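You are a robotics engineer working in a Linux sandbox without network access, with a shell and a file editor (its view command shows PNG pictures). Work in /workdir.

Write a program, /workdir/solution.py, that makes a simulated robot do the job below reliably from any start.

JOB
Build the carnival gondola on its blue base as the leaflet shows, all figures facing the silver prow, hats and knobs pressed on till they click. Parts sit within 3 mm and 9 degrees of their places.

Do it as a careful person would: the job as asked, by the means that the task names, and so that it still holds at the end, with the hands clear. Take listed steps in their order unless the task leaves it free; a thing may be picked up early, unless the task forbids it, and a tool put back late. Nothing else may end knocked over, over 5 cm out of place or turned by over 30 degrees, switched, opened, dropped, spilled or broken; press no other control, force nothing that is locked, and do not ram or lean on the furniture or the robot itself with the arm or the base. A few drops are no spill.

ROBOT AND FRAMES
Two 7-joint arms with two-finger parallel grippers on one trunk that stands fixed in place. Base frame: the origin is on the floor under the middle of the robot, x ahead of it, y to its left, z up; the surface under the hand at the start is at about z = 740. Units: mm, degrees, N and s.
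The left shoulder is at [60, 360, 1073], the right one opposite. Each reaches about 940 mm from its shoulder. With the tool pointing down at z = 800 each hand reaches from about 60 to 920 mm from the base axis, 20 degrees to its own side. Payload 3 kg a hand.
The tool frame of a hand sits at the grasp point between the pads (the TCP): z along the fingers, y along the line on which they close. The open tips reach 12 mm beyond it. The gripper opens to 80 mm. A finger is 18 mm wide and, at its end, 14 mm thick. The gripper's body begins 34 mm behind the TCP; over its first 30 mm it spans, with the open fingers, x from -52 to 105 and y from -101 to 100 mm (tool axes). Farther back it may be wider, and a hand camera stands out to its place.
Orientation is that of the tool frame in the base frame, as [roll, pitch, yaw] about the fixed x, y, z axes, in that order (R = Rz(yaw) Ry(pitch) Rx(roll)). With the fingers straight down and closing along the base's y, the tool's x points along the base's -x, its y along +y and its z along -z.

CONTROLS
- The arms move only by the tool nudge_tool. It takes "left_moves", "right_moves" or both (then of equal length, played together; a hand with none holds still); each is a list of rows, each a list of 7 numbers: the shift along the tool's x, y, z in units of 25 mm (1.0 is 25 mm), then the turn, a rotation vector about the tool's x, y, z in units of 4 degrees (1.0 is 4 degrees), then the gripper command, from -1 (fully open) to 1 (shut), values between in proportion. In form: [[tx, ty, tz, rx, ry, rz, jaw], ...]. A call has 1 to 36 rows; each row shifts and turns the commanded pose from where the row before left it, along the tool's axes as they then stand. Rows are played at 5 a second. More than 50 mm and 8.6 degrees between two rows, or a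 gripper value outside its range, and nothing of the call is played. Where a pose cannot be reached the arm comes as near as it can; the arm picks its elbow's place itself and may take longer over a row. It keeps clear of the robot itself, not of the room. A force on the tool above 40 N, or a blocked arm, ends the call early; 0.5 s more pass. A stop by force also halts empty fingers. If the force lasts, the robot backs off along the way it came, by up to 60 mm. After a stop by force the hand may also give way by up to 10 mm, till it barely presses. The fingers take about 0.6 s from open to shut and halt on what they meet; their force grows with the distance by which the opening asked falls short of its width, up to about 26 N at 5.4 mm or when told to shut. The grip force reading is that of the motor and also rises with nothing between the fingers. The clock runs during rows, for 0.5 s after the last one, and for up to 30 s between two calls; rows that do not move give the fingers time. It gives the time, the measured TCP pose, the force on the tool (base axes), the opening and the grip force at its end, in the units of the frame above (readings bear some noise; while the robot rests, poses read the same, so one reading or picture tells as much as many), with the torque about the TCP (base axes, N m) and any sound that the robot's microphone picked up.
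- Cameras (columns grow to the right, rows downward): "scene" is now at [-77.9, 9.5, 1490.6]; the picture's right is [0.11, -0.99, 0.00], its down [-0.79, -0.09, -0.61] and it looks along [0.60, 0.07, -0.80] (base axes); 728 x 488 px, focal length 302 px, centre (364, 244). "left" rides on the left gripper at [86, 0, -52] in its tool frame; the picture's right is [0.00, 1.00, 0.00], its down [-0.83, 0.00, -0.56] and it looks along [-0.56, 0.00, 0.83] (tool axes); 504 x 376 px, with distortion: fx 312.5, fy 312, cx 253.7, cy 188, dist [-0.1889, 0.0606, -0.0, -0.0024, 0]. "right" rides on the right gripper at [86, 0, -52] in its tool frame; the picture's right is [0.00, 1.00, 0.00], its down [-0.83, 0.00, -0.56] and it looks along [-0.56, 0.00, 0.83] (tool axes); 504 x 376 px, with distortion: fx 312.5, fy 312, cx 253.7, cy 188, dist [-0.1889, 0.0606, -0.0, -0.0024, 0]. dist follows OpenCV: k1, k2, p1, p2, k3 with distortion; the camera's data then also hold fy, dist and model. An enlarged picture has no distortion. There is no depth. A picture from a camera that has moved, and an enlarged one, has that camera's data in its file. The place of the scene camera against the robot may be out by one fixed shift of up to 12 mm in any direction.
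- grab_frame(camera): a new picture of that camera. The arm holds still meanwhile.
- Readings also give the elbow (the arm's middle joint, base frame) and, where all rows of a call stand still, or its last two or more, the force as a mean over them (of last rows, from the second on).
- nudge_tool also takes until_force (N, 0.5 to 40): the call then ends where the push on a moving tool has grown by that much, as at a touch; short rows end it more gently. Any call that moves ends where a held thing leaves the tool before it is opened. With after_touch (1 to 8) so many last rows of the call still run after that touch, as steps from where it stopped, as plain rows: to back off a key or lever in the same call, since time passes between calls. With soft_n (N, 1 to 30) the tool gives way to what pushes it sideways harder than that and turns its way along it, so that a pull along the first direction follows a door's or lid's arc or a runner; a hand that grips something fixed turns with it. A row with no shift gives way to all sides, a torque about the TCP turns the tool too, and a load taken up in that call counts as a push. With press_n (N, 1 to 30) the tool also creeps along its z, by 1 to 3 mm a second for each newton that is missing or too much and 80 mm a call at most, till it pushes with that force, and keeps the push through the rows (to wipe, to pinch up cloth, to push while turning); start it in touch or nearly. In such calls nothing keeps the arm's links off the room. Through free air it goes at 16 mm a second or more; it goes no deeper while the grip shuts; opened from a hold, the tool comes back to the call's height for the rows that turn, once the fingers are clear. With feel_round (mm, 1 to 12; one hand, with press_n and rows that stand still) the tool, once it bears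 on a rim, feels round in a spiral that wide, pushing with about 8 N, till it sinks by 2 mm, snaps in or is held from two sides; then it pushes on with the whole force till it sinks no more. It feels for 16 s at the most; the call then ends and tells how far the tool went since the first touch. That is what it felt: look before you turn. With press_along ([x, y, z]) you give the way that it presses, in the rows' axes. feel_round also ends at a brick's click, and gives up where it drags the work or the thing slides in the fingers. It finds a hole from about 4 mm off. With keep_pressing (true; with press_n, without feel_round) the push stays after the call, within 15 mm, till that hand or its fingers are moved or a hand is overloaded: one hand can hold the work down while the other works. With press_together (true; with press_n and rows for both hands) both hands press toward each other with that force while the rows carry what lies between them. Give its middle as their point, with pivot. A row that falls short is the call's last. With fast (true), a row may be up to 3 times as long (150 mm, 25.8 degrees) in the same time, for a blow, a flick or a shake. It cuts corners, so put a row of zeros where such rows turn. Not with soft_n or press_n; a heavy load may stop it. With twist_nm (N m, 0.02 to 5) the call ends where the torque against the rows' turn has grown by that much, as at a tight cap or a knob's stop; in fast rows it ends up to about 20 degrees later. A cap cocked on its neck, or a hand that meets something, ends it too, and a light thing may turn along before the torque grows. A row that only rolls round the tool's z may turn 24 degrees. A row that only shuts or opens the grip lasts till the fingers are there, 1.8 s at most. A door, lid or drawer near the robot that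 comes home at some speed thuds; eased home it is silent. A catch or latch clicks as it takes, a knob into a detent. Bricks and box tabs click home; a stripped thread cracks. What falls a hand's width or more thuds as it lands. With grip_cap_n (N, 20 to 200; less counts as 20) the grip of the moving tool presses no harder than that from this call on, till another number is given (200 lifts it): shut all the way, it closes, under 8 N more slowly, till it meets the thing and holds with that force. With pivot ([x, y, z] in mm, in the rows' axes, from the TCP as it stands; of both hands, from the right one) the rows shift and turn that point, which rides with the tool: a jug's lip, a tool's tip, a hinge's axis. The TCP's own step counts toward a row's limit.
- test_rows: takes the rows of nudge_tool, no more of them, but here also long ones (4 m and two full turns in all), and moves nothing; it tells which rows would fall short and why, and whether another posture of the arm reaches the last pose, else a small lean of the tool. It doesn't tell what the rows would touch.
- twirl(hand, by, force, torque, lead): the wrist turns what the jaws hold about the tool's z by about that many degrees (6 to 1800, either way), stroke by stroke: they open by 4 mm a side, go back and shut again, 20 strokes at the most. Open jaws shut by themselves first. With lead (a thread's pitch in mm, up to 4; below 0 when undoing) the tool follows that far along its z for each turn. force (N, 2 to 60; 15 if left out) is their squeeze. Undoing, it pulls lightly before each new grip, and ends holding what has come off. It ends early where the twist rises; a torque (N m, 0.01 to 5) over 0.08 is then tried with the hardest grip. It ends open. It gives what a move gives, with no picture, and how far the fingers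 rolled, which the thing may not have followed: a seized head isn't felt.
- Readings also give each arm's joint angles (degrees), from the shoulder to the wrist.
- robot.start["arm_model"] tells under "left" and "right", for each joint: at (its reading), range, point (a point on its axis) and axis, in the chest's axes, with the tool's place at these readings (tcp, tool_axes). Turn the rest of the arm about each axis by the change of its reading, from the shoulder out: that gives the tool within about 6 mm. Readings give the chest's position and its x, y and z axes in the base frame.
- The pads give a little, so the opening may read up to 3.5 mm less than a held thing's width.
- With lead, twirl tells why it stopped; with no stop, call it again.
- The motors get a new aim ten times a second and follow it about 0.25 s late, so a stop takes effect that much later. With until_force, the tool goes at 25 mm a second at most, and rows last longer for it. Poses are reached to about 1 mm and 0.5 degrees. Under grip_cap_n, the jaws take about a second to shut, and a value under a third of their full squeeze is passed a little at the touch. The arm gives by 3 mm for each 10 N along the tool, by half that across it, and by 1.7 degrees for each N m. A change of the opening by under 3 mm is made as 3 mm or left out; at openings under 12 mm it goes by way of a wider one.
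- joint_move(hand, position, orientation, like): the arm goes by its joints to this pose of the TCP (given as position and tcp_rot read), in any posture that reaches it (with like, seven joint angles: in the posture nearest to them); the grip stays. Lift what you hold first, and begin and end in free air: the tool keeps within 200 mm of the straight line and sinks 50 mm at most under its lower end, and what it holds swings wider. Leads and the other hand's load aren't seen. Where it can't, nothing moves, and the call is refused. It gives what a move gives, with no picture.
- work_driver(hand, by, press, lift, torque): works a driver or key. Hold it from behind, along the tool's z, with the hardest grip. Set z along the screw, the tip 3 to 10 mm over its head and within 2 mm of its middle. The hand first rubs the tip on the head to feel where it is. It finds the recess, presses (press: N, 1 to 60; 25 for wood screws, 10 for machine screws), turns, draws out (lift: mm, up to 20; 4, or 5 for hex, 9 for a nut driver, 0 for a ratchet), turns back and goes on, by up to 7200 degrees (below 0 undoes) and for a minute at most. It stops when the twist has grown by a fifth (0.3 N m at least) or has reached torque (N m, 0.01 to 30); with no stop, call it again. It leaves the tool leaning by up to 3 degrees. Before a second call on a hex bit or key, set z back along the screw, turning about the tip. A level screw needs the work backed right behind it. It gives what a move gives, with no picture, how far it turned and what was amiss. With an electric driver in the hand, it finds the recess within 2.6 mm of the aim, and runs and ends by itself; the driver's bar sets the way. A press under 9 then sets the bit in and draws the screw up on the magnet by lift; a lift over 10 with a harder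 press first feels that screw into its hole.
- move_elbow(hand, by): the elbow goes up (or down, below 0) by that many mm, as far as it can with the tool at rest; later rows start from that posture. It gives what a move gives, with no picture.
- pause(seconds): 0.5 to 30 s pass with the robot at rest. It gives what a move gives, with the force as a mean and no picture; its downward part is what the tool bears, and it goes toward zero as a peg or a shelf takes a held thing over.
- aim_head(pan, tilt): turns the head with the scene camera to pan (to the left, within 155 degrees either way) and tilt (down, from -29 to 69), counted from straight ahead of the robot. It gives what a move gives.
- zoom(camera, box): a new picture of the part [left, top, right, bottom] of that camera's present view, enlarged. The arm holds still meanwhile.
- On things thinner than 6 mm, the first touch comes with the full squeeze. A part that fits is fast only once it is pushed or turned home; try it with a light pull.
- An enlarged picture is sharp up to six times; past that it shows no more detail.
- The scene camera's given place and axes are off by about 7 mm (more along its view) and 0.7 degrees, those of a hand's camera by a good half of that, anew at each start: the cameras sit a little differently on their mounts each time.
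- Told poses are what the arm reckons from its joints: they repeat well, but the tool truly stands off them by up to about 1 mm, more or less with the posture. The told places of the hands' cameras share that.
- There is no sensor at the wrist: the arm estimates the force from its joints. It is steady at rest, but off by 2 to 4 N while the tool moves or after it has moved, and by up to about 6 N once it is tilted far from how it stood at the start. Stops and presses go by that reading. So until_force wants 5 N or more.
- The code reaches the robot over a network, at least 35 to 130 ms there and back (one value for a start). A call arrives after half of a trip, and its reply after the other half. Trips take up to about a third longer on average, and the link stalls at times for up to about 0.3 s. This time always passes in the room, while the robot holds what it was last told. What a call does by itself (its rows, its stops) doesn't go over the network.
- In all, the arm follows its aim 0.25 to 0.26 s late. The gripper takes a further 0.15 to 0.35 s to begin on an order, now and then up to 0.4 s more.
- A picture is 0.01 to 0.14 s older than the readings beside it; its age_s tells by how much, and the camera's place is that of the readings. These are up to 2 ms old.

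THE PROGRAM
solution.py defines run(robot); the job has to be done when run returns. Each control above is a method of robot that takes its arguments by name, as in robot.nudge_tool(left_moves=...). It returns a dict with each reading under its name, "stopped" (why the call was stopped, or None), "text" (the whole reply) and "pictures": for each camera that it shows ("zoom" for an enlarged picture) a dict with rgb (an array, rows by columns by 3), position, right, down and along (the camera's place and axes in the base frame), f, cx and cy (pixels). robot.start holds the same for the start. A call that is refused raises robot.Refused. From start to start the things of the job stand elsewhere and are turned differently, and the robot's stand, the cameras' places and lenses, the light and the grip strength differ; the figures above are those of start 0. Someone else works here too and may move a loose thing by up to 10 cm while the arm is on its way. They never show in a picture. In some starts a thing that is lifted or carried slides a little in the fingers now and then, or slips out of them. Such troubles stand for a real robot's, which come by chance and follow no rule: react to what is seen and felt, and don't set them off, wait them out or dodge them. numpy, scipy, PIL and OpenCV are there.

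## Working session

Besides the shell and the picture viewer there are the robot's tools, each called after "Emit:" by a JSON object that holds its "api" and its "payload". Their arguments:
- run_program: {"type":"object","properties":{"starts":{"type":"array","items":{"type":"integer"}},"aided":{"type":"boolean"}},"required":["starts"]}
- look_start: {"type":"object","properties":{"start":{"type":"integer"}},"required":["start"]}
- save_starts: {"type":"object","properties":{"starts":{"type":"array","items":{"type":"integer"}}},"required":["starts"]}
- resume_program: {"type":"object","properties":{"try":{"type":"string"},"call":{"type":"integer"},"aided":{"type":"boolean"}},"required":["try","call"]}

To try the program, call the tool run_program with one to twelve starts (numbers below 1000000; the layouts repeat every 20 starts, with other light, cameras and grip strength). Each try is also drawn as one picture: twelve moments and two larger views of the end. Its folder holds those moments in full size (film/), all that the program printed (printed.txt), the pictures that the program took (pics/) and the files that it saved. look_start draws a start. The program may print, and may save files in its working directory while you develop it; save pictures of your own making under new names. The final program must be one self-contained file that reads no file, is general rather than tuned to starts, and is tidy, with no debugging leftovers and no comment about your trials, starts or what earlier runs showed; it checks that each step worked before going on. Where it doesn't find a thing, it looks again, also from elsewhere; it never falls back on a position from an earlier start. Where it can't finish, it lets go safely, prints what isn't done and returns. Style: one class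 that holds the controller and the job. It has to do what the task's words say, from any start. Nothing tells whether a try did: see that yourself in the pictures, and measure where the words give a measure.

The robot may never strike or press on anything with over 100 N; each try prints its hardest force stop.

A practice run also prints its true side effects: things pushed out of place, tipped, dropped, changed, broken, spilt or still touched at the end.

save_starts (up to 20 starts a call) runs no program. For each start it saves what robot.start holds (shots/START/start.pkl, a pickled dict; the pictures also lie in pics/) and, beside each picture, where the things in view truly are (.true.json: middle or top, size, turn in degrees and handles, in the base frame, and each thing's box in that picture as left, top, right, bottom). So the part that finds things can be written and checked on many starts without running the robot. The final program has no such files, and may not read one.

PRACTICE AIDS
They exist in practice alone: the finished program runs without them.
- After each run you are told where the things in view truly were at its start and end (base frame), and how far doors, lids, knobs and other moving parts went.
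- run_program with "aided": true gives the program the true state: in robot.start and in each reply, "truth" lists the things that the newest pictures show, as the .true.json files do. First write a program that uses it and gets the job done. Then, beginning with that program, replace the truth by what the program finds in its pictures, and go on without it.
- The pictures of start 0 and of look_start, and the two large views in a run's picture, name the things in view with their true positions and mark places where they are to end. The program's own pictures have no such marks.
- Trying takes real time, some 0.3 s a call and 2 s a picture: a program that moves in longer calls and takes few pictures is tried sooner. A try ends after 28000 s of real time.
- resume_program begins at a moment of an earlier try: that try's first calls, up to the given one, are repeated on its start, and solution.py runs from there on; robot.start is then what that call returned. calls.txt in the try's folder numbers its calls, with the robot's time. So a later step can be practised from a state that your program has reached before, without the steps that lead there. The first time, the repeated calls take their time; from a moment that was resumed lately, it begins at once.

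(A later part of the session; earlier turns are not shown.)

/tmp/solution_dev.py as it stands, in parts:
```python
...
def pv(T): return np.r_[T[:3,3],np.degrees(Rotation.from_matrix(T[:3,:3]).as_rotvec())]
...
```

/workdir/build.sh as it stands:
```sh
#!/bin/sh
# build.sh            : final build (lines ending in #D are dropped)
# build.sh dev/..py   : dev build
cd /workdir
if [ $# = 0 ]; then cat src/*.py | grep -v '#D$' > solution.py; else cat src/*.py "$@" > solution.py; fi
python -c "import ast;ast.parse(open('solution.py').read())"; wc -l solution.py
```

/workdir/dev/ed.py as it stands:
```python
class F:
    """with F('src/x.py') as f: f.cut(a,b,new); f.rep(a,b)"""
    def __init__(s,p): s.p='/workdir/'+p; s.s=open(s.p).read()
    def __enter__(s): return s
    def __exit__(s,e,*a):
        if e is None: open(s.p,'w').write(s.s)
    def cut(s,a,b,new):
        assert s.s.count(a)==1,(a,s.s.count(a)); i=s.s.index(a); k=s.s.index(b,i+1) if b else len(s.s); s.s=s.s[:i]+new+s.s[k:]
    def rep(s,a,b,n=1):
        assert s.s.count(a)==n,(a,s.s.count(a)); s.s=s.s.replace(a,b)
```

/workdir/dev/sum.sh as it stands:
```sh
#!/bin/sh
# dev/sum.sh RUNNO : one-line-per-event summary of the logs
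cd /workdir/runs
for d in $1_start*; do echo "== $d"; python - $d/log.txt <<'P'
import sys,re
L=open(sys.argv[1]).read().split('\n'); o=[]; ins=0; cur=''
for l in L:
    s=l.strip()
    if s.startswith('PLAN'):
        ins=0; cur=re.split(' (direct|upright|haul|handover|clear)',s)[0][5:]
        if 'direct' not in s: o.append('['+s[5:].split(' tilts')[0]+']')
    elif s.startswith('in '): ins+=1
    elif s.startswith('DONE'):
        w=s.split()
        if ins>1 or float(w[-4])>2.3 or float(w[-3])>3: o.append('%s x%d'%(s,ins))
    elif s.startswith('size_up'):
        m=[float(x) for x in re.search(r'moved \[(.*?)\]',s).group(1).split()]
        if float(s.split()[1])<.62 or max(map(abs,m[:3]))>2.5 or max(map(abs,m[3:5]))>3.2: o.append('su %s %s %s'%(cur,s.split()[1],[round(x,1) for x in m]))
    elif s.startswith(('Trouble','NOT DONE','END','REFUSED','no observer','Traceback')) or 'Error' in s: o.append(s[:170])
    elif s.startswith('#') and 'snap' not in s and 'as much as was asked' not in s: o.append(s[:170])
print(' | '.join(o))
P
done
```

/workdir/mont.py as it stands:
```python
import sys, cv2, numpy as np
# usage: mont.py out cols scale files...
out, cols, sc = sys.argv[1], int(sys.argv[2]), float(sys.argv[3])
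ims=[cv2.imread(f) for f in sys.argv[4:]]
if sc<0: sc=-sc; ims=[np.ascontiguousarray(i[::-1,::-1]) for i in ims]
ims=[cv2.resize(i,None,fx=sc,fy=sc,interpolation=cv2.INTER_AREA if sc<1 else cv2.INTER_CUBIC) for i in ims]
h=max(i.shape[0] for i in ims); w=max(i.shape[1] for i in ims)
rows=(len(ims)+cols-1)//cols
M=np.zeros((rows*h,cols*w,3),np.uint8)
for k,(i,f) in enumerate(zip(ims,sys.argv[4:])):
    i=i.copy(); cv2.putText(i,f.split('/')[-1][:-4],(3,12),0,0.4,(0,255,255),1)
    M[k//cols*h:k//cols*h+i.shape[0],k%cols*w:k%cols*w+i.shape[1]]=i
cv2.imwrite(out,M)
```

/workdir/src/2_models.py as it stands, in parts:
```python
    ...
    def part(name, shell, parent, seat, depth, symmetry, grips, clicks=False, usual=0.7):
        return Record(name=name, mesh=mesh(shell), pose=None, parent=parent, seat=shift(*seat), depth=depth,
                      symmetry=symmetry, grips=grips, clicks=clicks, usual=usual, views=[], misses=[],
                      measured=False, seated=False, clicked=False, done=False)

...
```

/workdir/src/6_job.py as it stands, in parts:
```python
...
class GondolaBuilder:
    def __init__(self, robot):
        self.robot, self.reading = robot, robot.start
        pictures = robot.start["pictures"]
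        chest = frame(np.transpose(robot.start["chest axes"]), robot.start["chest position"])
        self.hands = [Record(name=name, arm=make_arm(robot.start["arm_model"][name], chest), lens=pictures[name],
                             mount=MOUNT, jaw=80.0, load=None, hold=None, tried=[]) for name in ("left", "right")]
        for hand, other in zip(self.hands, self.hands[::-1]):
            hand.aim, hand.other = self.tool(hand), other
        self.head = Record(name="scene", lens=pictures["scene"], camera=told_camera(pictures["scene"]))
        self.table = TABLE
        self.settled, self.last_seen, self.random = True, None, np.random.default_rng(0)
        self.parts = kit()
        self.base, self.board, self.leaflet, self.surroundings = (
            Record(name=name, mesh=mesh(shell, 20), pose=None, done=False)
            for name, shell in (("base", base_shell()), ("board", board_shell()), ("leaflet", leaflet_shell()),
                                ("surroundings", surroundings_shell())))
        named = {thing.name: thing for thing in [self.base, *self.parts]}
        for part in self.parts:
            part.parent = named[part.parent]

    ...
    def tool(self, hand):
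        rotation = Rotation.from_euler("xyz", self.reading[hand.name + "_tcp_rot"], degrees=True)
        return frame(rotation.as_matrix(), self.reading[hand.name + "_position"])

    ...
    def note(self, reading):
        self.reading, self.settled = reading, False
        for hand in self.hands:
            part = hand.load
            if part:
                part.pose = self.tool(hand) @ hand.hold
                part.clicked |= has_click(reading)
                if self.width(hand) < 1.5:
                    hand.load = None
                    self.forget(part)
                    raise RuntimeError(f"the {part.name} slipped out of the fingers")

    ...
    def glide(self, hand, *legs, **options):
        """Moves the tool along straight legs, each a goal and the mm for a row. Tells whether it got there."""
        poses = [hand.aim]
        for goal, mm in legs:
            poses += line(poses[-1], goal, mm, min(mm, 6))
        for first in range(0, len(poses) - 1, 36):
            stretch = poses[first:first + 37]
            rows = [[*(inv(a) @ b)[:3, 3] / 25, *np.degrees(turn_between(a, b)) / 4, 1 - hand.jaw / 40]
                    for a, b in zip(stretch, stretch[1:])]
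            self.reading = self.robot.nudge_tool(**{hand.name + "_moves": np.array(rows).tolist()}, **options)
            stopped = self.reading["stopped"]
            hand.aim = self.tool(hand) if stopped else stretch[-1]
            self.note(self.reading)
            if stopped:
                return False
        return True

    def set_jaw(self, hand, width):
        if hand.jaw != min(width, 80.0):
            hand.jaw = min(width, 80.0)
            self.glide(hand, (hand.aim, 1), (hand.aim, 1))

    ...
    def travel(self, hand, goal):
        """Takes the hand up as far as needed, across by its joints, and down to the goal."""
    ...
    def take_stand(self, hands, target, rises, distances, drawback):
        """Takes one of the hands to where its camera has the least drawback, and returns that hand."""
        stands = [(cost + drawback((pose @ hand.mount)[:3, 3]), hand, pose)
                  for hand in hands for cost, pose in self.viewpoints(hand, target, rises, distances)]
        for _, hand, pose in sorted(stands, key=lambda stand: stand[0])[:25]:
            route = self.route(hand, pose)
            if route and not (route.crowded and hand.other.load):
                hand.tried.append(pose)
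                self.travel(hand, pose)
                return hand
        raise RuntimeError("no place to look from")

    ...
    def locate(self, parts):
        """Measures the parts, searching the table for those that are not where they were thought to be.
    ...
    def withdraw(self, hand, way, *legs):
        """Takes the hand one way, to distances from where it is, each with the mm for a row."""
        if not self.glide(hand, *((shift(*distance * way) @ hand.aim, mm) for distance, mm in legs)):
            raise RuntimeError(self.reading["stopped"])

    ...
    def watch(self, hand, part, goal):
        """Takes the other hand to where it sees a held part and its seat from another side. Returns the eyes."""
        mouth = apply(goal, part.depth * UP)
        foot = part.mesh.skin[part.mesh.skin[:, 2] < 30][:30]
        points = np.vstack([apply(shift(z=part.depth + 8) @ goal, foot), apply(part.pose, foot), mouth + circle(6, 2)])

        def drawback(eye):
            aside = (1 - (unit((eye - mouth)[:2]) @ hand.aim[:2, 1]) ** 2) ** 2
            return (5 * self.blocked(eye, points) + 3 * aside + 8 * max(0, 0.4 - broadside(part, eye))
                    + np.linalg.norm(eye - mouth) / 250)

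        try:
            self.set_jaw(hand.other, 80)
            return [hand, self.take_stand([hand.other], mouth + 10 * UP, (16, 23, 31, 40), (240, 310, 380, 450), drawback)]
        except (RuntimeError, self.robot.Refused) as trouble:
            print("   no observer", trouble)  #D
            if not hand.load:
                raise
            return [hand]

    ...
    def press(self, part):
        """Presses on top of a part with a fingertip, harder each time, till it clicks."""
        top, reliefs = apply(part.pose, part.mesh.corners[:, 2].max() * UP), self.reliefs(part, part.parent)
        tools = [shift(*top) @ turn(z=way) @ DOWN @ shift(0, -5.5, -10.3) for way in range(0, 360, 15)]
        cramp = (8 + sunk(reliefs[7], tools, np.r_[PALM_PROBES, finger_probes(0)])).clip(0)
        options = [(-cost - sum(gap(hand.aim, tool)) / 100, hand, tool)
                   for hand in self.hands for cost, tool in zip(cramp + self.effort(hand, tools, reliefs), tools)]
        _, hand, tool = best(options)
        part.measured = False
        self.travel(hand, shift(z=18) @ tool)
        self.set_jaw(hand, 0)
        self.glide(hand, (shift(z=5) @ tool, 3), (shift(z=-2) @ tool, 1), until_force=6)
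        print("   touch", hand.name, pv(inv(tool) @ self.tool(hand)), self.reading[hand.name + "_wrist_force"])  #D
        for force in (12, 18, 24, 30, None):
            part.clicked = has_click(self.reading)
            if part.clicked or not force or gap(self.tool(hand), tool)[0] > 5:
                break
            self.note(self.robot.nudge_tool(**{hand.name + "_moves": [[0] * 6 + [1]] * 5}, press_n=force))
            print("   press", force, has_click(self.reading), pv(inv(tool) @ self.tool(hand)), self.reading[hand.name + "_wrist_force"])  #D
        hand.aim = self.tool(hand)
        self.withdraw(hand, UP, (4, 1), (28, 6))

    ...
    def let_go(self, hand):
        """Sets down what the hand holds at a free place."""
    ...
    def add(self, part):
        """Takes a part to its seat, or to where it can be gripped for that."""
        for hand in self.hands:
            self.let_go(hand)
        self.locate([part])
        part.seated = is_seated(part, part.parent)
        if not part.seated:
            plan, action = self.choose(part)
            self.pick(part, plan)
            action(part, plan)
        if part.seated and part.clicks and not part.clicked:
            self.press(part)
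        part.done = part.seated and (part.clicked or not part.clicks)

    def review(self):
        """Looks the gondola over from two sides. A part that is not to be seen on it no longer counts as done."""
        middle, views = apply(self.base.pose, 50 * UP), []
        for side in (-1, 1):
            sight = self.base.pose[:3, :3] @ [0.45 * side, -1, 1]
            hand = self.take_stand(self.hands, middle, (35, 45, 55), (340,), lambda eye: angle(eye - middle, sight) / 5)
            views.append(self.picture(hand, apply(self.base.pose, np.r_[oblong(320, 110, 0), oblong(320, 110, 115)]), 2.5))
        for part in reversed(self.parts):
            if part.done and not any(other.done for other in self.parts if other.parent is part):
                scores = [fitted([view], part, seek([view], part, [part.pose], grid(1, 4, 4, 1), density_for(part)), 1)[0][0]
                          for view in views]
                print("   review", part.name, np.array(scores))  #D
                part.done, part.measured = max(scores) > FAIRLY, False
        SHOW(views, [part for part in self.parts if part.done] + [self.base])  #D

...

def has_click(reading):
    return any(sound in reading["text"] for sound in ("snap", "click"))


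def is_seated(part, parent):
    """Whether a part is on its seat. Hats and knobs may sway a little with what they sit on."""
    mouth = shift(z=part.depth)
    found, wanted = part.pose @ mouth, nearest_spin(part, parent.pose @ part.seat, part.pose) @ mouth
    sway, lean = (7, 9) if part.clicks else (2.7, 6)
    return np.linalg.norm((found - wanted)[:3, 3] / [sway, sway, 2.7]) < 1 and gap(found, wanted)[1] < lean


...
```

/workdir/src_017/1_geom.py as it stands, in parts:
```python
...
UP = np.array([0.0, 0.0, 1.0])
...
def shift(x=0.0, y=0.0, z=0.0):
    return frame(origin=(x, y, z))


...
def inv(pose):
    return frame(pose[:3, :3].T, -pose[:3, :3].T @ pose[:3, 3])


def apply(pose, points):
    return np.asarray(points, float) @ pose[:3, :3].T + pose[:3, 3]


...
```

```bash
cd /workdir; dev/sum.sh 021; for s in 46 52 55 40; do echo "== $s"; awk '/^   touch/{gsub(/[][]/," "); printf "\n %s t(%s %s %s)",$2,$3,$4,$5} /^   press/{gsub(/[][]/," "); printf " P%s%s (%s %s %s) F%s",$2,substr($3,1,1),$4,$5,$6,$12}' runs/021_start$s/log.txt; echo; grep review runs/021_start$s/log.txt | sed 's/   review//' | tr '\n' ' '; echo; done | grep -v '^$'
```

```text
== 021_start40
DONE hull 0.33 0.2 t 353.3 x2 | DONE lantern 0.31 0.6 t 577.5 x2 | su gentleman 0.89 [3.4, 2.0, -1.4, 4.7, -4.5, -23.2] | # 436 nudge_tool ['stopped in row 4 (left hand): the held thing left the tool; the commanded pose is now the measured one'] | Trouble: the gentleman slipped out of the fingers | [second knob haul right 4.58 32 39] | su second knob 0.95 [-0.7, -1.1, 0.3, 3.6, -3.7, 0.4] | END not done: [] t 1335.2 cpu 328
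== 021_start46
NOT DONE oar 3.40 2.9 t 731.3 | Trouble: the second knob is not where it was | [second knob haul right 2.54 34 34] | END not done: [] t 1122.6 cpu 168
== 021_start52
su comb 0.79 [-0.0, -0.0, 2.8, 0.5, 2.3, 0.5] | [gentleman upright left 3.94 37 37] | # 376 joint_move ['heard: thud', 'stopped (left hand): the held thing left the tool; the commanded pose is now the measured one'] | Trouble: the gentleman slipped out of the fingers | [gentleman upright right 5.1 25 37] | [second knob haul right 3.58 31 38] | END not done: ['straw hat'] t 1459.0 cpu 130
== 021_start55
END not done: [] t 977.7 cpu 105
== 46
 left t(-0.12 0.7 -1.83) P12T (-0.52 0.28 -0.33) F10.8
 left t(-0.58 0.49 -2.06) P12T (-1.09 -0.04 -0.96) F12.6
 left t(0.2 0.5 -2.49) P12F (1.19 0.66 -1.59) F11.9 P18T (1.44 2.07 -0.39) F17.6
 left t(-0.29 1.23 -2.27) P12F (0.23 1.74 -1.17) F12.9 P18T (-0.32 2.98 0.13) F20.0
 second knob [0.  0.9]  first knob [0.87 0.  ]  oar [1.   0.76]  black hat [0.48 0.77]  straw hat [0.85 0.8 ]  lady [0.85 0.89]  lantern [0.76 0.82]  comb [0.85 0.79]  curl [0.92 0.83] 
== 52
 left t(-0.56 -0.05 -2.13) P12F (-0.9 0.06 -1.93) F12.2 P18F (-0.8 0.09 -1.83) F18.3 P24F (-1.02 0.13 -1.83) F22.8 P30F (-1.83 0.85 -2.03) F29.1
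 right t(0.13 -0.12 -2.16) P12F (-0.29 -0.52 -2.16) F11.3 P18F (-1.09 -0.82 -2.06) F17.4 P24F (-1.81 -1.56 -2.16) F24.2 P30F (-2.17 -1.36 -2.06) F31.1
 right t(-0.41 0.06 -2.18) P12F (-0.51 0.16 -1.98) F11.6 P18F (-0.91 0.76 -1.88) F18.8 P24F (-1.11 1.36 -1.98) F24.4 P30F (-1.41 1.36 -1.98) F30.3
 right t(-0.19 -0.82 -2.67) P12F (-0.15 -1.49 -2.47) F11.7 P18F (-0.32 -1.59 -2.37) F16.6 P24F (-0.4 -2.44 -2.07) F23.4 P30F (-0.61 -3.49 -2.07) F29.0
 right t(-0.4 -0.51 -2.64) P12F (-1.2 -1.61 -1.94) F11.8 P18F (-1.2 -2.31 -1.84) F18.0 P24F (-2.1 -2.71 -1.84) F24.9 P30F (-2.6 -3.21 -1.74) F29.4
 right t(-0.75 -0.44 -2.34) P12F (-1.1 -1.05 -2.14) F12.5 P18F (-1.9 -1.05 -1.94) F18.0 P24F (-2.82 -1.44 -1.54) F24.6 P30F (-2.74 -1.49 -1.54) F29.2
 right t(0.58 -0.81 -2.9) P12F (0.54 -1.48 -2.4) F12.1 P18F (0.4 -2.32 -2.2) F17.7 P24F (0.55 -2.87 -2.) F23.8 P30F (0.8 -3.82 -1.8) F28.5
 right t(-0.25 -0.6 -2.83) P12F (-0.62 -1.16 -2.33) F12.0 P18F (-0.77 -2.29 -2.03) F18.5 P24F (-1.06 -2.8 -1.93) F23.7 P30F (-1.33 -3.53 -1.83) F30.7
 left t(-1.01 0.26 -2.03)
 right t(-0.05 -0.54 -2.36)
 right t(-0.16 -0.92 -2.1)
 right t(-0.56 -0.31 -2.5) P12F (-1.05 -0.38 -2.2) F12.5 P18F (-1.69 -0.59 -2.) F17.8 P24F (-2.18 -0.1 -2.1) F23.8 P30F (-2.61 -0.66 -1.8) F29.2
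 right t(-0.35 -0.35 -2.3) P12F (-0.72 -0.6 -2.) F11.2 P18F (-1.81 -0.89 -1.8) F18.2 P24F (-2.35 -0.81 -1.7) F25.2 P30F (-2.36 -1.03 -1.6) F28.6
 right t(-0.61 -0.36 -2.04) P12F (-0.66 -0.56 -1.74) F13.0 P18F (-1.13 -1.16 -1.74) F18.2 P24F (-1.5 -1.37 -1.64) F23.7 P30F (-2.54 -1.4 -1.64) F29.4
 right t(-0.69 0.46 -2.17) P12F (-0.79 0.96 -1.87) F12.8 P18F (-0.89 1.06 -1.87) F18.2 P24F (-1.69 1.66 -1.87) F23.8 P30F (-1.59 1.46 -1.67) F29.8
 right t(-0.57 -0.86 -2.3) P12F (-0.5 -1.17 -2.) F11.9 P18F (-0.66 -2.3 -2.) F19.7 P24F (-0.96 -2.59 -1.8) F24.6 P30F (-0.95 -3.39 -1.6) F29.2
 right t(-0.59 -0.79 -2.58) P12F (-0.79 -1.29 -2.28) F11.4 P18F (-1.29 -1.89 -2.28) F18.5 P24F (-1.59 -2.39 -2.08) F23.6 P30F (-1.79 -2.59 -1.68) F30.0
 right t(-0. -0.91 -2.28) P12F (-0.26 -1.49 -1.78) F12.2 P18F (-1.05 -2.02 -1.68) F17.8 P24F (-1.18 -2.67 -1.78) F23.8 P30F (-1.17 -3.5 -1.48) F28.8
 right t(-0.74 -0.18 -2.19) P12F (-1. -0.33 -1.89) F11.6 P18F (-1.8 0.25 -1.89) F18.1 P24F (-1.97 0.15 -1.79) F23.4 P30F (-2.79 0.37 -1.89) F28.8
 second knob [0.   0.82]  first knob [0.85 0.  ]  oar [0.64 0.78]  black hat [0.83 0.64]  lady [0.88 0.92]  gondolier [1.03 0.91]  lantern [0.66 0.83]  comb [0.87 0.89]  curl [0.96 0.88] 
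== 55
 right t(-0.31 -0.65 -1.84) P12F (-0.51 -0.85 -1.44) F11.6 P18T (-0.91 -1.35 -0.44) F18.0
 left t(-0.79 0.09 -2.37) P12T (-0.73 -0.22 -0.87) F10.8
 left t(0.16 0.7 -2.25) P12F (-0.74 1.34 -1.65) F11.7 P18T (-0.7 2. -0.35) F16.1
 right t(0.03 -0.34 -2.28)
 second knob [0.   0.86]  first knob [0.94 0.  ]  oar [0.64 0.83]  black hat [0.8  0.61]  straw hat [0.87 0.82]  lady [0.86 0.92]  lantern [0.69 0.8 ]  comb [0.89 0.84]  curl [0.96 0.9 ] 
== 40
 left t(0.07 0.49 -2.37)
 left t(-0.93 0.26 -2.44)
 left t(0.21 0.77 -2.13) P12F (-0.26 1.96 -1.33) F11.2 P18T (-0.11 3.03 -0.13) F17.7
 left t(-0.48 0.61 -2.57) P12F (-0.02 1.62 -1.67) F10.6 P18T (-0.29 2.35 -0.47) F17.8
 second knob [0.   0.94]  first knob [0. 0.]  red pole [1.03 1.  ]  oar [0.56 0.85]  black hat [0.79 0.72]  straw hat [0.85 0.83]  lady [0.89 0.91]  lantern [0.75 0.82]  comb [0.89 0.85]  curl [0.91 0.87] 
```

```bash
cd /workdir && grep -n -E "snap|PLAN straw|PLAN black|DONE straw" runs/021_start52/log.txt | cut -c1-200; awk '/PLAN straw/{p=1} p&&n++<14' runs/021_start52/log.txt | cut -c1-250
```

```text
110:PLAN straw hat direct left 0.09 35 35 tilts [0, 0] call 453
116:   # 477 nudge_tool ['heard: snap']
118:   DONE straw hat 1.23 0.8 t 700.8
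174:PLAN black hat direct left 0.15 45 45 tilts [0, 0] call 600
182:   # 639 nudge_tool ['heard: snap', "stopped in row 12 (left hand): the force on the tool changed by as much as was asked; the commanded pose now lies on the row's line, as far along as the tool g
216:   # 787 nudge_tool ['heard: snap', "stopped in row 12 (right hand): the force on the tool changed by as much as was asked; the commanded pose now lies on the row's line, as far along as the tool 
231:   # 847 nudge_tool ['heard: snap', "stopped in row 12 (right hand): the force on the tool changed by as much as was asked; the commanded pose now lies on the row's line, as far along as the tool 
PLAN straw hat direct left 0.09 35 35 tilts [0, 0] call 453
   pregrasp 1.14 [-0.32 -0.02  1.23]
   grip 14.0 15 [-0.17  0.07 -0.14  0.1  -0.02 -0.06]
   size_up 1.08 [0.83 0.84 0.72 0.63] moved [ 0.18  0.28 -0.25  0.22  0.18  0.15] drift [ 0.48  0.87 -0.04] rel [-0.49  0.78 25.46  0.32  0.16 -0.  ] par [ 0.01  0.2   0.2  -0.15 -0.09 -0.38]
   size_up 1.05 [0.81 0.82 0.7  0.62] moved [-0.1  -0.13 -0.08  0.09  0.03 -2.13] drift [ 0.04  0.44 -0.33] rel [-0.03  0.28 13.48 -0.32 -0.24 -0.  ] par [ 0.02  0.25 -0.3  -0.12  0.25 -0.57]
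   in 1.58 [-0.15 -0.13 -1.58 -0.03 -0.1  -0.12] [-0.8, 0.2, 2.8]
   # 477 nudge_tool ['heard: snap']
   size_up 1.03 [0.68 0.82 0.7  0.57] moved [ 0.32 -0.41  1.64 -0.14 -0.46  0.16] drift [ 0.36  1.03 -0.32] rel [ 0.08 -0.11  1.23 -0.68 -0.47 -0.  ] par [0.39 0.31 0.11 0.15 0.71 0.3 ]
   DONE straw hat 1.23 0.8 t 700.8
   # 486 nudge_tool ["stopped in row 12 (left hand): the force on the tool changed by as much as was asked; the commanded pose now lies on the row's line, as far along as the tool got"]
   touch left [-0.56 -0.05 -2.13  0.1  -0.   -0.  ] [-1.6, 0.9, 0.1]
   press 12 False [-0.9   0.06 -1.93 -0.2  -0.1  -0.  ] [-2.9, 3.5, 12.2]
   press 18 False [-0.8   0.09 -1.83 -0.2  -0.2  -0.  ] [-4.6, 3.2, 18.3]
   press 24 False [-1.02  0.13 -1.83 -0.3  -0.2   0.1 ] [-6.2, 4.1, 22.8]
```

```bash
cd /workdir && export OMP_NUM_THREADS=1 OPENBLAS_NUM_THREADS=1 && cat > /tmp/e.py <<'E'
exec(open('/workdir/dev/ed.py').read())
with F('src/6_job.py') as f:
    f.rep("self.settled, self.last_seen, self.random = True, None, np.random.default_rng(0)","self.settled, self.current, self.last_seen, self.random = True, None, None, np.random.default_rng(0)")
    f.rep('''        self.reading, self.settled = reading, False
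''','''        self.reading, self.settled = reading, False
        if self.current and any(sound in reading["text"] for sound in ("snap", "click")):
            self.current.clicked = True
''')
    f.rep("                part.clicked |= has_click(reading)\n","")
    f.cut("def has_click(","def is_seated(","")
    f.rep("shift(0, -5.5, -10.3)","shift(0, -5.5, -12)")
    f.cut("        self.glide(hand, (shift(z=5) @ tool, 3), (shift(z=-2) @ tool, 1), until_force=6)\n        print(\"   touch\"","        hand.aim = self.tool(hand)\n        self.withdraw(hand, UP, (4, 1)",
'''        self.glide(hand, (shift(z=4) @ tool, 3), (shift(z=-0.5) @ tool, 1), until_force=8)
        print("   touch", hand.name, pv(inv(tool) @ self.tool(hand)), self.reading[hand.name + "_wrist_force"])  #D
        for force in (12, 19, 25, 30):
            x, y, z = (inv(self.tool(hand)) @ tool)[:3, 3]
            if not part.clicked and z > -4:
                self.note(self.robot.nudge_tool(**{hand.name + "_moves": [[x / 125, y / 125, 0, 0, 0, 0, 1]] * 5}, press_n=force))
                print("   press", force, part.clicked, pv(inv(tool) @ self.tool(hand)), self.reading[hand.name + "_wrist_force"])  #D
''')
    f.rep('''            self.let_go(hand)
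        self.locate([part])''','''            self.let_go(hand)
        self.current = part
        self.locate([part])''')
    f.rep("apply(self.base.pose, 50 * UP), []","apply(self.base.pose, [0, 20, 65]), []")
    f.rep("(35, 45, 55), (340,), lambda","(35, 45, 55), (360,), lambda")
E
python /tmp/e.py; python mont.py /tmp/m.png 1 1 $(ls runs/021_start40/show/*hull* | tail -1) $(ls runs/021_start46/show/*secondknob* | head -1)
```

```text
(no output)
```

View /tmp/m.png

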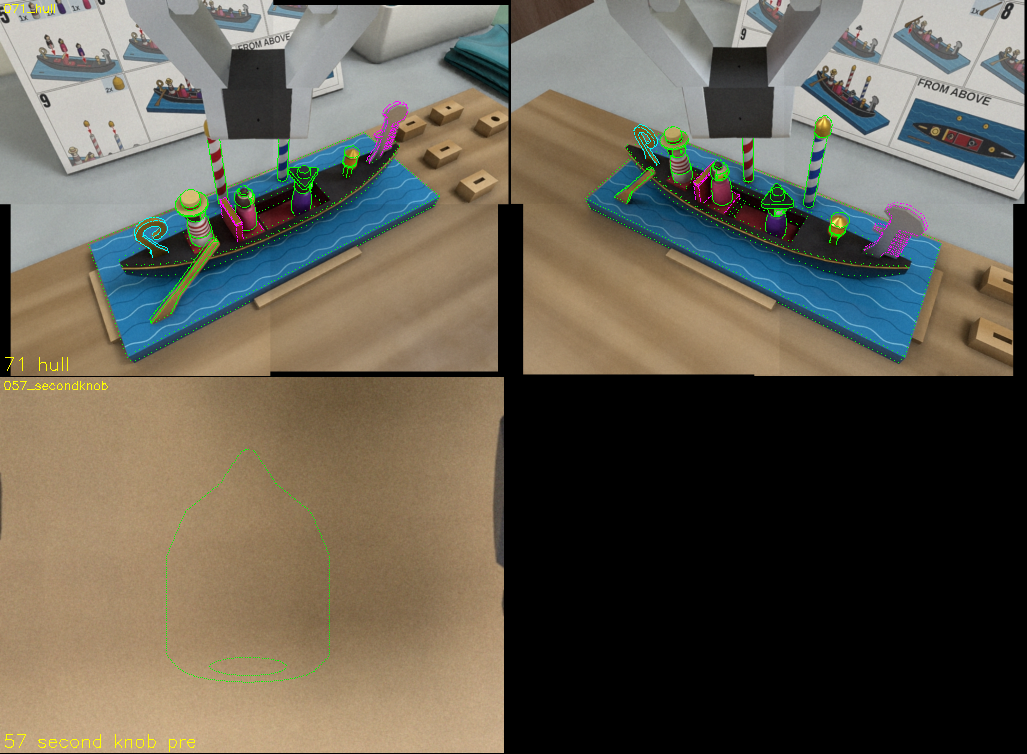

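```bash
cd /workdir && export OMP_NUM_THREADS=1 OPENBLAS_NUM_THREADS=1 && cat > /tmp/e.py <<'E'
exec(open('/workdir/dev/ed.py').read())
with F('src/6_job.py') as f:
    f.rep('''                self.travel(hand, pose)
                return hand''','''                self.travel(hand, pose)
                self.set_jaw(hand, 80)
                return hand''')
    f.rep("            self.set_jaw(hand.other, 80)\n","")
E
python /tmp/e.py; cat > dev/cases.py <<'E'
CASES={
60:(None,{'curl':('seat',30,12,0),'comb':('seat',25,-14,10),'lantern':('seat',30,0,35),'oar':('seat',40,0,-30),'red pole':('seat',40,10,-20)}),
61:(None,{'comb':('seat',40,15,0),'seat':('seat',30,0,-25),'gondolier':('seat',40,-15,0),'straw hat':('seat',30,0,-25),'first knob':('seat',20,-40,-20)}),
62:(None,{'hull':('seat',40,-10,10),'lady':('seat',40,0,-30),'gentleman':('seat',50,5,15),'black hat':('seat',30,0,25),'blue pole':('seat',90,-40,0),'second knob':('seat',20,15,0)}),
}
E
./build.sh dev/rec.py dev/cases.py dev/main.py; rm -f runs/017_*/rec.pkl; df -h /workdir | tail -1; grep -h -B3 "slipped out" runs/01[3-7]_*/log.txt runs/021_*/log.txt | grep -E "^   #" | sed -E 's/# [0-9]+ //; s/; the commanded.*//; s/(left|right) hand//' | sort | uniq -c
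```

```text
2103 solution.py
/dev/vda        252G   14G   68G  17% /
      3    joint_move ['heard: thud', 'stopped (): the held thing left the tool
      2    joint_move ['stopped (): the held thing left the tool
      1    nudge_tool ["stopped in row 11 (): the force on the tool changed by as much as was asked
      1    nudge_tool ["stopped in row 14 (): the force on the tool changed by as much as was asked
      1    nudge_tool ['heard: thud', 'stopped in row 8 (): the held thing left the tool
      1    nudge_tool ['stopped in row 2 (): the held thing left the tool
      2    nudge_tool ['stopped in row 4 (): the held thing left the tool
      1    nudge_tool ['stopped in row 5 (): the held thing left the tool
      3    nudge_tool ['stopped in row 6 (): the held thing left the tool
```

Emit:
{"api": "run_program", "payload": {"starts": [60,61,62], "aided": true}}

```text
start 60: the program ran to its end; ended at 14791 s after 3786 calls; force stops 0; side effects: none; picture: runs/022_start60/film.png
truly, at the start (base frame, mm): gondola hull middle [389.0, 73.0, 773.0], turned -81.0 degrees; red seat middle [553.0, 463.0, 766.0], turned 57.0 degrees; pink lady figure middle [377.0, 273.0, 776.0], turned -52.0 degrees; purple gentleman figure middle [634.0, 384.0, 765.0], turned 30.0 degrees; striped gondolier figure middle [490.0, 332.0, 776.0], turned 160.0 degrees; silver prow comb middle [583.0, -220.0, 793.0], turned -90.0 degrees; gold stern curl middle [523.0, -211.0, 783.0], turned -90.0 degrees; wooden oar middle [463.0, -230.0, 797.0], turned -90.0 degrees; little lantern middle [664.0, -273.0, 764.0], turned 150.0 degrees; red striped pole middle [533.0, -315.0, 810.0], turned -90.0 degrees; blue striped pole middle [468.0, -315.0,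 810.0], turned -90.0 degrees; straw hat middle [626.0, 304.0, 752.0], turned 29.0 degrees; black hat middle [533.0, 379.0, 757.0], turned -90.0 degrees; gold knob middle [658.0, -308.0, 747.0], turned 66.0 degrees; gold knob middle [519.0, -263.0, 758.0], turned -109.0 degrees; canal base middle [533.0, 30.0, 763.0], turned -90.0 degrees
truly, at the end (base frame, mm): gondola hull middle [526.0, 30.0, 789.0], turned -90.0 degrees; red seat middle [526.0, 67.0, 796.0], turned -90.0 degrees; pink lady figure middle [526.0, 64.0, 812.0], turned -90.0 degrees; purple gentleman figure middle [526.0, 1.0, 800.0], turned -91.0 degrees; striped gondolier figure middle [527.0, 109.0, 823.0], turned -91.0 degrees; silver prow comb middle [524.0, -99.0, 827.0], turned -90.0 degrees; gold stern curl middle [527.0, 148.0, 817.0], turned -91.0 degrees; wooden oar middle [499.0, 77.0, 769.0], turned -147.0 degrees; little lantern middle [525.0, -56.0, 807.0], turned -1.0 degrees; red striped pole middle [591.0, 45.0, 822.0], turned -53.0 degrees; blue striped pole middle [581.0, -10.0, 809.0], turned -62.0 degrees; straw hat middle [527.0, 109.0, 848.0], turned -55.0 degrees; black hat middle [526.0, -2.0, 825.0], turned -92.0 degrees; red tape gun middle [487.0, -736.0, 769.0], turned 10.0 degrees; brown carton left bottom flap middle [408.0, -910.0, 748.0], turned to 0.0 degrees (shut 90.0, open 0.0)
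truly, parts that move: brown carton left bottom flap turns from 90 (shut) to 0 (open) degrees: 0 at the start, 0 to 0 on the way, 0 at the end

start 61: the program ran to its end; ended at 7226 s after 2844 calls; force stops 0; side effects: go knob blue on the floor; picture: runs/022_start61/film.png
truly, at the start (base frame, mm): gondola hull middle [446.0, -120.0, 773.0], turned -90.0 degrees; red seat middle [587.0, 309.0, 767.0], turned 125.0 degrees; pink lady figure middle [679.0, 96.0, 765.0], turned 124.0 degrees; purple gentleman figure middle [404.0, 81.0, 776.0], turned 56.0 degrees; striped gondolier figure middle [462.0, 245.0, 776.0], turned -105.0 degrees; silver prow comb middle [633.0, -369.0, 793.0], turned -90.0 degrees; gold stern curl middle [573.0, -360.0, 783.0], turned -90.0 degrees; wooden oar middle [513.0, -379.0, 797.0], turned -90.0 degrees; little lantern middle [485.0, -339.0, 775.0], turned 131.0 degrees; red striped pole middle [583.0, -465.0, 810.0], turned -90.0 degrees; blue striped pole middle [518.0, -465.0, 810.0], turned -90.0 degrees; straw hat middle [404.0, 140.0, 756.0], turned -14.0 degrees; black hat middle [583.0, 229.0, 757.0], turned -90.0 degrees; gold knob middle [596.0, -369.0, 758.0], turned 5.0 degrees; gold knob middle [606.0, -404.0, 758.0], turned -26.0 degrees; canal base middle [583.0, -120.0, 763.0], turned -90.0 degrees
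truly, at the end (base frame, mm): gondola hull middle [575.0, -121.0, 789.0], turned -90.0 degrees; red seat middle [575.0, -84.0, 796.0], turned -90.0 degrees; pink lady figure middle [575.0, -87.0, 812.0], turned -90.0 degrees; purple gentleman figure middle [575.0, -149.0, 800.0], turned -90.0 degrees; striped gondolier figure middle [575.0, -41.0, 823.0], turned -91.0 degrees; silver prow comb middle [574.0, -249.0, 827.0], turned -90.0 degrees; gold stern curl middle [576.0, -2.0, 817.0], turned -90.0 degrees; wooden oar middle [537.0, -8.0, 796.0], turned -90.0 degrees; little lantern middle [690.0, 99.0, 747.0], turned 121.0 degrees; red striped pole middle [630.0, -86.0, 809.0], turned -66.0 degrees; blue striped pole middle [630.0, -161.0, 809.0], turned -75.0 degrees; straw hat middle [575.0, -41.0, 848.0], turned -58.0 degrees; black hat middle [575.0, -152.0, 825.0], turned -91.0 degrees; gold knob middle [630.0, -86.0, 868.0], turned 11.0 degrees; gold knob middle [245.0, -46.0, 7.0], turned 163.0 degrees

start 62: the program ran to its end; ended at 2578 s after 1278 calls; force stops 0; side effects: none; picture: runs/022_start62/film.png
truly, at the start (base frame, mm): gondola hull middle [396.0, -20.0, 773.0], turned -90.0 degrees; red seat middle [417.0, 293.0, 772.0], turned -95.0 degrees; pink lady figure middle [435.0, 333.0, 776.0], turned 91.0 degrees; purple gentleman figure middle [328.0, 161.0, 776.0], turned 84.0 degrees; striped gondolier figure middle [339.0, 77.0, 776.0], turned -129.0 degrees; silver prow comb middle [583.0, -269.0, 793.0], turned -90.0 degrees; gold stern curl middle [523.0, -260.0, 783.0], turned -90.0 degrees; wooden oar middle [463.0, -279.0, 797.0], turned -90.0 degrees; little lantern middle [615.0, -318.0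, 775.0], turned -77.0 degrees; red striped pole middle [533.0, -365.0, 810.0], turned -90.0 degrees; blue striped pole middle [468.0, -365.0, 810.0], turned -90.0 degrees; straw hat middle [600.0, 244.0, 756.0], turned 1.0 degrees; black hat middle [533.0, 329.0, 757.0], turned -90.0 degrees; canal base middle [533.0, -20.0, 763.0], turned -90.0 degrees; gondola work board middle [458.0, -20.0, 754.0], turned -90.0 degrees; folded teal t-shirt middle [613.0, -554.0, 771.0], turned -89.0 degrees
truly, at the end (base frame, mm): gondola hull middle [525.0, -20.0, 789.0], turned -90.0 degrees; red seat middle [525.0, 17.0, 796.0], turned -90.0 degrees; pink lady figure middle [525.0, 14.0, 812.0], turned -92.0 degrees; purple gentleman figure middle [525.0, -48.0, 800.0], turned -90.0 degrees; striped gondolier figure middle [525.0, 60.0, 823.0], turned -90.0 degrees; silver prow comb middle [525.0, -148.0, 827.0], turned -90.0 degrees; gold stern curl middle [525.0, 98.0, 817.0], turned -90.0 degrees; wooden oar middle [487.0, 93.0, 796.0], turned -90.0 degrees; little lantern middle [525.0, -105.0, 807.0], turned -90.0 degrees; red striped pole middle [580.0, 15.0, 809.0], turned -64.0 degrees; blue striped pole middle [578.0, -65.0, 809.0], turned -65.0 degrees; straw hat middle [525.0, 60.0, 848.0], turned -16.0 degrees; black hat middle [522.0, -8.0, 783.0], turned 103.0 degrees; gold knob middle [723.0, 39.0, 747.0], turned 172.0 degrees; red tape gun middle [487.0, -786.0, 769.0], turned 10.0 degrees
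```

```bash
cd /workdir; cat > dev/ev.sh <<'E'
#!/bin/sh
# dev/ev.sh RUN_startK : condensed event list
python - /workdir/runs/$1/log.txt <<'P'
import sys,re,itertools
o=[]
for l in open(sys.argv[1]):
    s=l.strip()
    if s.startswith('PLAN'): o.append('['+re.sub(r' [\d.]+ \d+ \d+ tilts.*call','',s[5:])+']')
    elif s.startswith('DONE'): o.append('ok')
    elif s.startswith(('Trouble','NOT DONE','END','REFUSED','Traceback')) or 'Error' in s: o.append(s.replace('Trouble: ','')[:110])
    elif s.startswith('spot'): o.append('spot')
print(' '.join(k+('*%d'%n if n>1 else '')+';' for k,n in ((k,len(list(g))) for k,g in itertools.groupby(o))))
P
E
chmod +x dev/ev.sh; for s in 60 61 62; do echo == $s; dev/ev.sh 022_start$s; done; ls -la runs/022*/rec.pkl
```

```text
== 60
spot*15; [hull direct right 134]; ok; [curl direct left 162]; SABOTAGE curl; spot*2; [curl direct left 221]; ok; [comb direct right 256]; SABOTAGE comb; spot*6; [comb handover left 379]; ok; [seat direct left 435]; ok; [lantern direct right 477]; SABOTAGE lantern; spot; [lantern direct right 516]; ok; [gondolier direct left 545]; ok; [lady direct right 578]; ok; [gentleman direct left 613]; ok; [straw hat direct left 647]; ok; [black hat direct left 681]; ok; [oar direct right 719]; SABOTAGE oar; spot; [oar haul right 755]; the fingers missed the oar; [oar handover right 777]; the fingers missed the oar; spot*11; the oar is not to be seen; spot*11; [oar handover right 1166]; the fingers missed the oar; spot*11; the oar is not to be seen; spot*11; the oar is not to be seen; spot*11; the oar is not to be seen; [red pole direct right 1755]; SABOTAGE red pole; spot*3; [red pole direct right 1847]; the red pole is not where it was; spot*10; [red pole direct left 2089]; no clear way; no place to look from*5; [blue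 pole direct left 2090]; ok; [second knob direct left 2130]; ok; spot*11; the oar is not to be seen; spot*11; the oar is not to be seen; spot*11; the oar is not to be seen; spot*11; the oar is not to be seen; spot*11; [oar handover right 3148]; the oar is not where it was; spot*11; the oar is not to be seen; spot*11; the oar is not to be seen; spot*11; the oar is not to be seen; no place to look from*8; END not done: ['oar', 'red pole', 'first knob'] t 14791.5 cpu 13999;
== 61
spot*23; [hull direct left 232]; ok; [curl direct right 259]; ok; [comb direct right 300]; SABOTAGE comb; spot*11; the comb is not to be seen; spot*6; [comb handover right 651]; the comb does not go in; spot; [comb direct left 777]; ok; [seat direct left 812]; SABOTAGE seat; spot*2; [seat direct left 874]; ok; [lantern direct right 906]; ok; [gondolier direct right 939]; the gondolier slipped out of the fingers; spot; [gondolier upright left 975]; the gondolier slipped out of the fingers; spot; [gondolier upright right 1007]; [gondolier direct right 1035]; ok; [lady direct right 1062]; ok; [gentleman direct right 1089]; ok; [straw hat direct right 1125]; the straw hat slipped out of the fingers; spot; [straw hat direct left 1160]; ok; [black hat direct left 1190]; ok; [oar direct right 1229]; ok; [red pole direct right 1295]; ok; [blue pole direct right 1335]; NOT DONE blue pole 3.75 0.8 t 3354.5; [first knob haul right 1377]; SABOTAGE first knob; spot; [first knob haul right 1415]; the fingers missed the first knob; [first knob haul right 1432]; the first knob is not where it was; [first knob haul right 1445]; [first knob direct right 1471]; ok; [second knob haul right 1510]; the second knob is not where it was; spot*11; the second knob is not to be seen; spot*11; the second knob is not to be seen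; spot*9; [second knob haul right 2080]; the second knob is not where it was; [second knob haul right 2093]; the second knob is not where it was; [second knob haul right 2106]; the fingers missed the second knob; [second knob haul left 2123]; the second knob is not where it was; [second knob haul right 2138]; the second knob slipped out of the fingers; spot; [lantern haul left 2196]; [lantern direct left 2223]; ok; spot*3; [second knob haul right 2326]; [second knob direct left 2354]; the second knob does not go in; spot; [second knob direct right 2456]; the second knob does not sit in the fingers as it should; spot*3; [second knob direct left 2578]; the second knob does not sit in the fingers as it should; [second knob direct right 2624]; the second knob slipped out of the fingers; spot; [second knob haul left 2658]; the second knob is not where it was; spot*2; [second knob direct right 2730]; the second knob does not sit in the fingers as it should; [second knob direct left 2778]; NOT DONE second knob 5.30 3.2 t 7212.4; END not done: ['second knob'] t 7225.5 cpu 4452;
== 62
spot*16; [hull direct left 141]; SABOTAGE hull; spot; [hull direct left 182]; ok; [curl direct left 211]; ok; [comb direct right 250]; ok; [seat direct right 284]; ok; [lantern direct right 323]; ok; [gondolier direct right 353]; ok; [lady direct left 384]; SABOTAGE lady; spot; [lady direct left 423]; ok; [gentleman direct right 452]; SABOTAGE gentleman; spot; [gentleman haul left 492]; [gentleman direct left 518]; ok; [straw hat direct left 545]; ok; [black hat direct left 571]; SABOTAGE black hat; spot*2; there is no way to grip the black hat*7; [oar direct right 671]; ok; [red pole direct right 707]; ok; [blue pole direct right 743]; SABOTAGE blue pole; spot; [blue pole direct right 780]; NOT DONE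 blue pole 4.83 6.5 t 1535.6; [blue pole direct left 842]; ok; [first knob direct left 891]; ok; [second knob direct right 935]; SABOTAGE second knob; spot*2; [second knob haul right 989]; [second knob direct right 1018]; ok; [second knob direct right 1069]; NOT DONE second knob 5.64 2.7 t 2016.9; spot; there is no way to grip the second knob*4; there is no way to grip the black hat*8; there is no way to grip the second knob*8; END not done: ['black hat', 'second knob'] t 2577.8 cpu 1022;
-rw-r--r-- 1 agent agent 483866259 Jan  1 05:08 runs/022_start60/rec.pkl
-rw-r--r-- 1 agent agent 316049420 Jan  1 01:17 runs/022_start61/rec.pkl
-rw-r--r-- 1 agent agent 109036713 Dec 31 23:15 runs/022_start62/rec.pkl
```

```bash
cd /workdir && grep -n -E "knob" runs/022_start61/log.txt | grep -v "size_up" | head -75 | sed -E 's/ +/ /g' | cut -c1-125 | grep -v "spot second.*0\.[0-3][0-9] *\]" | head -60
```

```text
17: spot first knob [0.49 0.53 0.08 0.41 0.17 0.1 0.17 0.17 0.1 0.05]
32: inspect first knob 2 1.15 [ 610.66 -397.06 755.81 76.51 -47.18 8.53]
35: spot second knob [0.09 0.03 0. 0. 0. ]
36: spot second knob [0.04 0. 0. 0.01 0. ]
40: spot second knob [1.13]
41: inspect second knob 2 1.13 [ 597.04 -379.41 755.83 -30.28 -105.81 -102.37]
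257:PLAN first knob haul right 6.3 23 39 tilts [0, 0] call 1377
260:Trouble: SABOTAGE first knob
262: spot first knob [0.03 0.13 0.41 0.15 0.08 0.1 0.08 0.24 0.08 0.06 0.05]
263: inspect first knob 2 1.05 [ 599.3 -377.73 755.89 -5.31 -103.89 -87.8 ]
264:PLAN first knob haul right 10.75 21 37 tilts [40, 40] call 1415
267:Trouble: the fingers missed the first knob
268: inspect first knob 2 0.86 [ 593.2 -375.74 759.2 -25.82 -112.67 -87.59]
269:PLAN first knob haul right 8.76 21 37 tilts [0, 0] call 1432
271:Trouble: the first knob is not where it was
272: inspect first knob 2 1.0 [ 593.33 -375.75 758.07 -20.65 -104.72 -95.27]
273:PLAN first knob haul right 6.55 43 37 tilts [0, 0] call 1445
277: inspect first knob 2 1.12 [ 395.52 52.44 755.82 -14.91 -103.83 -90.99]
278:PLAN first knob direct right 3.2 34 34 tilts [45, 45] call 1471
285: DONE first knob 1.33 0.5 t 3584.3
290:PLAN second knob haul right 5.6 43 37 tilts [0, 0] call 1510
292:Trouble: the second knob is not where it was
293: inspect second knob 2 0.01 [ 578.33 -375.48 753.63 74.06 96.58 132.3 ]
294: inspect second knob 3 0.01 [ 582.03 -362.03 756.2 93.3 -30.94 31.89]
297: inspect second knob 2 0.03 [ 509.94 -354.13 765.03 -133.27 32.01 -91.48]
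298: inspect second knob 3 0.02 [ 523.57 -359.22 757.03 -38.46 -103.12 -104.26]
304: inspect second knob 2 0.02 [ 529.01 -459.27 753.12 22.52 -36.33 45.72]
305: inspect second knob 3 0.16 [ 519.14 -465.67 766.32 0.92 -3.81 14.66]
308: inspect second knob 2 0.29 [579.9 -68.88 811.06 68.4 70.7 -70.58]
309: inspect second knob 3 0.25 [ 581.9 -75.09 821.42 -161.57 54.49 -28.91]
312: inspect second knob 2 0.2 [ 573.75 -8.42 830.89 -79.47 -150.38 23.17]
313: inspect second knob 3 0.27 [ 575.54 -4.61 834.01 121.07 -107.35 16.4 ]
314:Trouble: the second knob is not to be seen
319: inspect second knob 2 0.07 [ 516.73 -462.32 769.35 93.39 -33.48 25.48]
320: inspect second knob 3 0.03 [ 515.99 -468.58 766.69 -88.04 -25.18 -43.61]
321: spot second knob [0. 0.24 0.24 0.28 0.21 0.26 0.22 0.22 0.16 0.1 ]
322: spot second knob [0.09 0.21 0.23 0.4 0.18 0.2 0.08 0.05 0.14 0.06 0.64]
323: inspect second knob 2 0.35 [572.93 -6.12 829.99 93.25 48.28 98.39]
324: inspect second knob 3 0.27 [578.8 4.19 832.2 64.31 124.35 -82.21]
325: spot second knob [0.02 0.21 0.19 0. 0.19 0.48]
326: inspect second knob 2 0.02 [ 628.81 -377.53 750.24 6.49 -4.99 97.95]
327: inspect second knob 3 0.25 [ 608.98 -387.37 782.03 -59.53 73.43 53.18]
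329: spot second knob [0. 0. 0.01 0.01 0.01 0.01 0.13 0.16 0.43]
330: inspect second knob 2 0.33 [ 571.58 3.42 813.62 -4.43 -122.68 107.17]
331: inspect second knob 3 0.18 [563.66 1.03 808.45 103.29 35.73 85.27]
334:Trouble: the second knob is not to be seen
```

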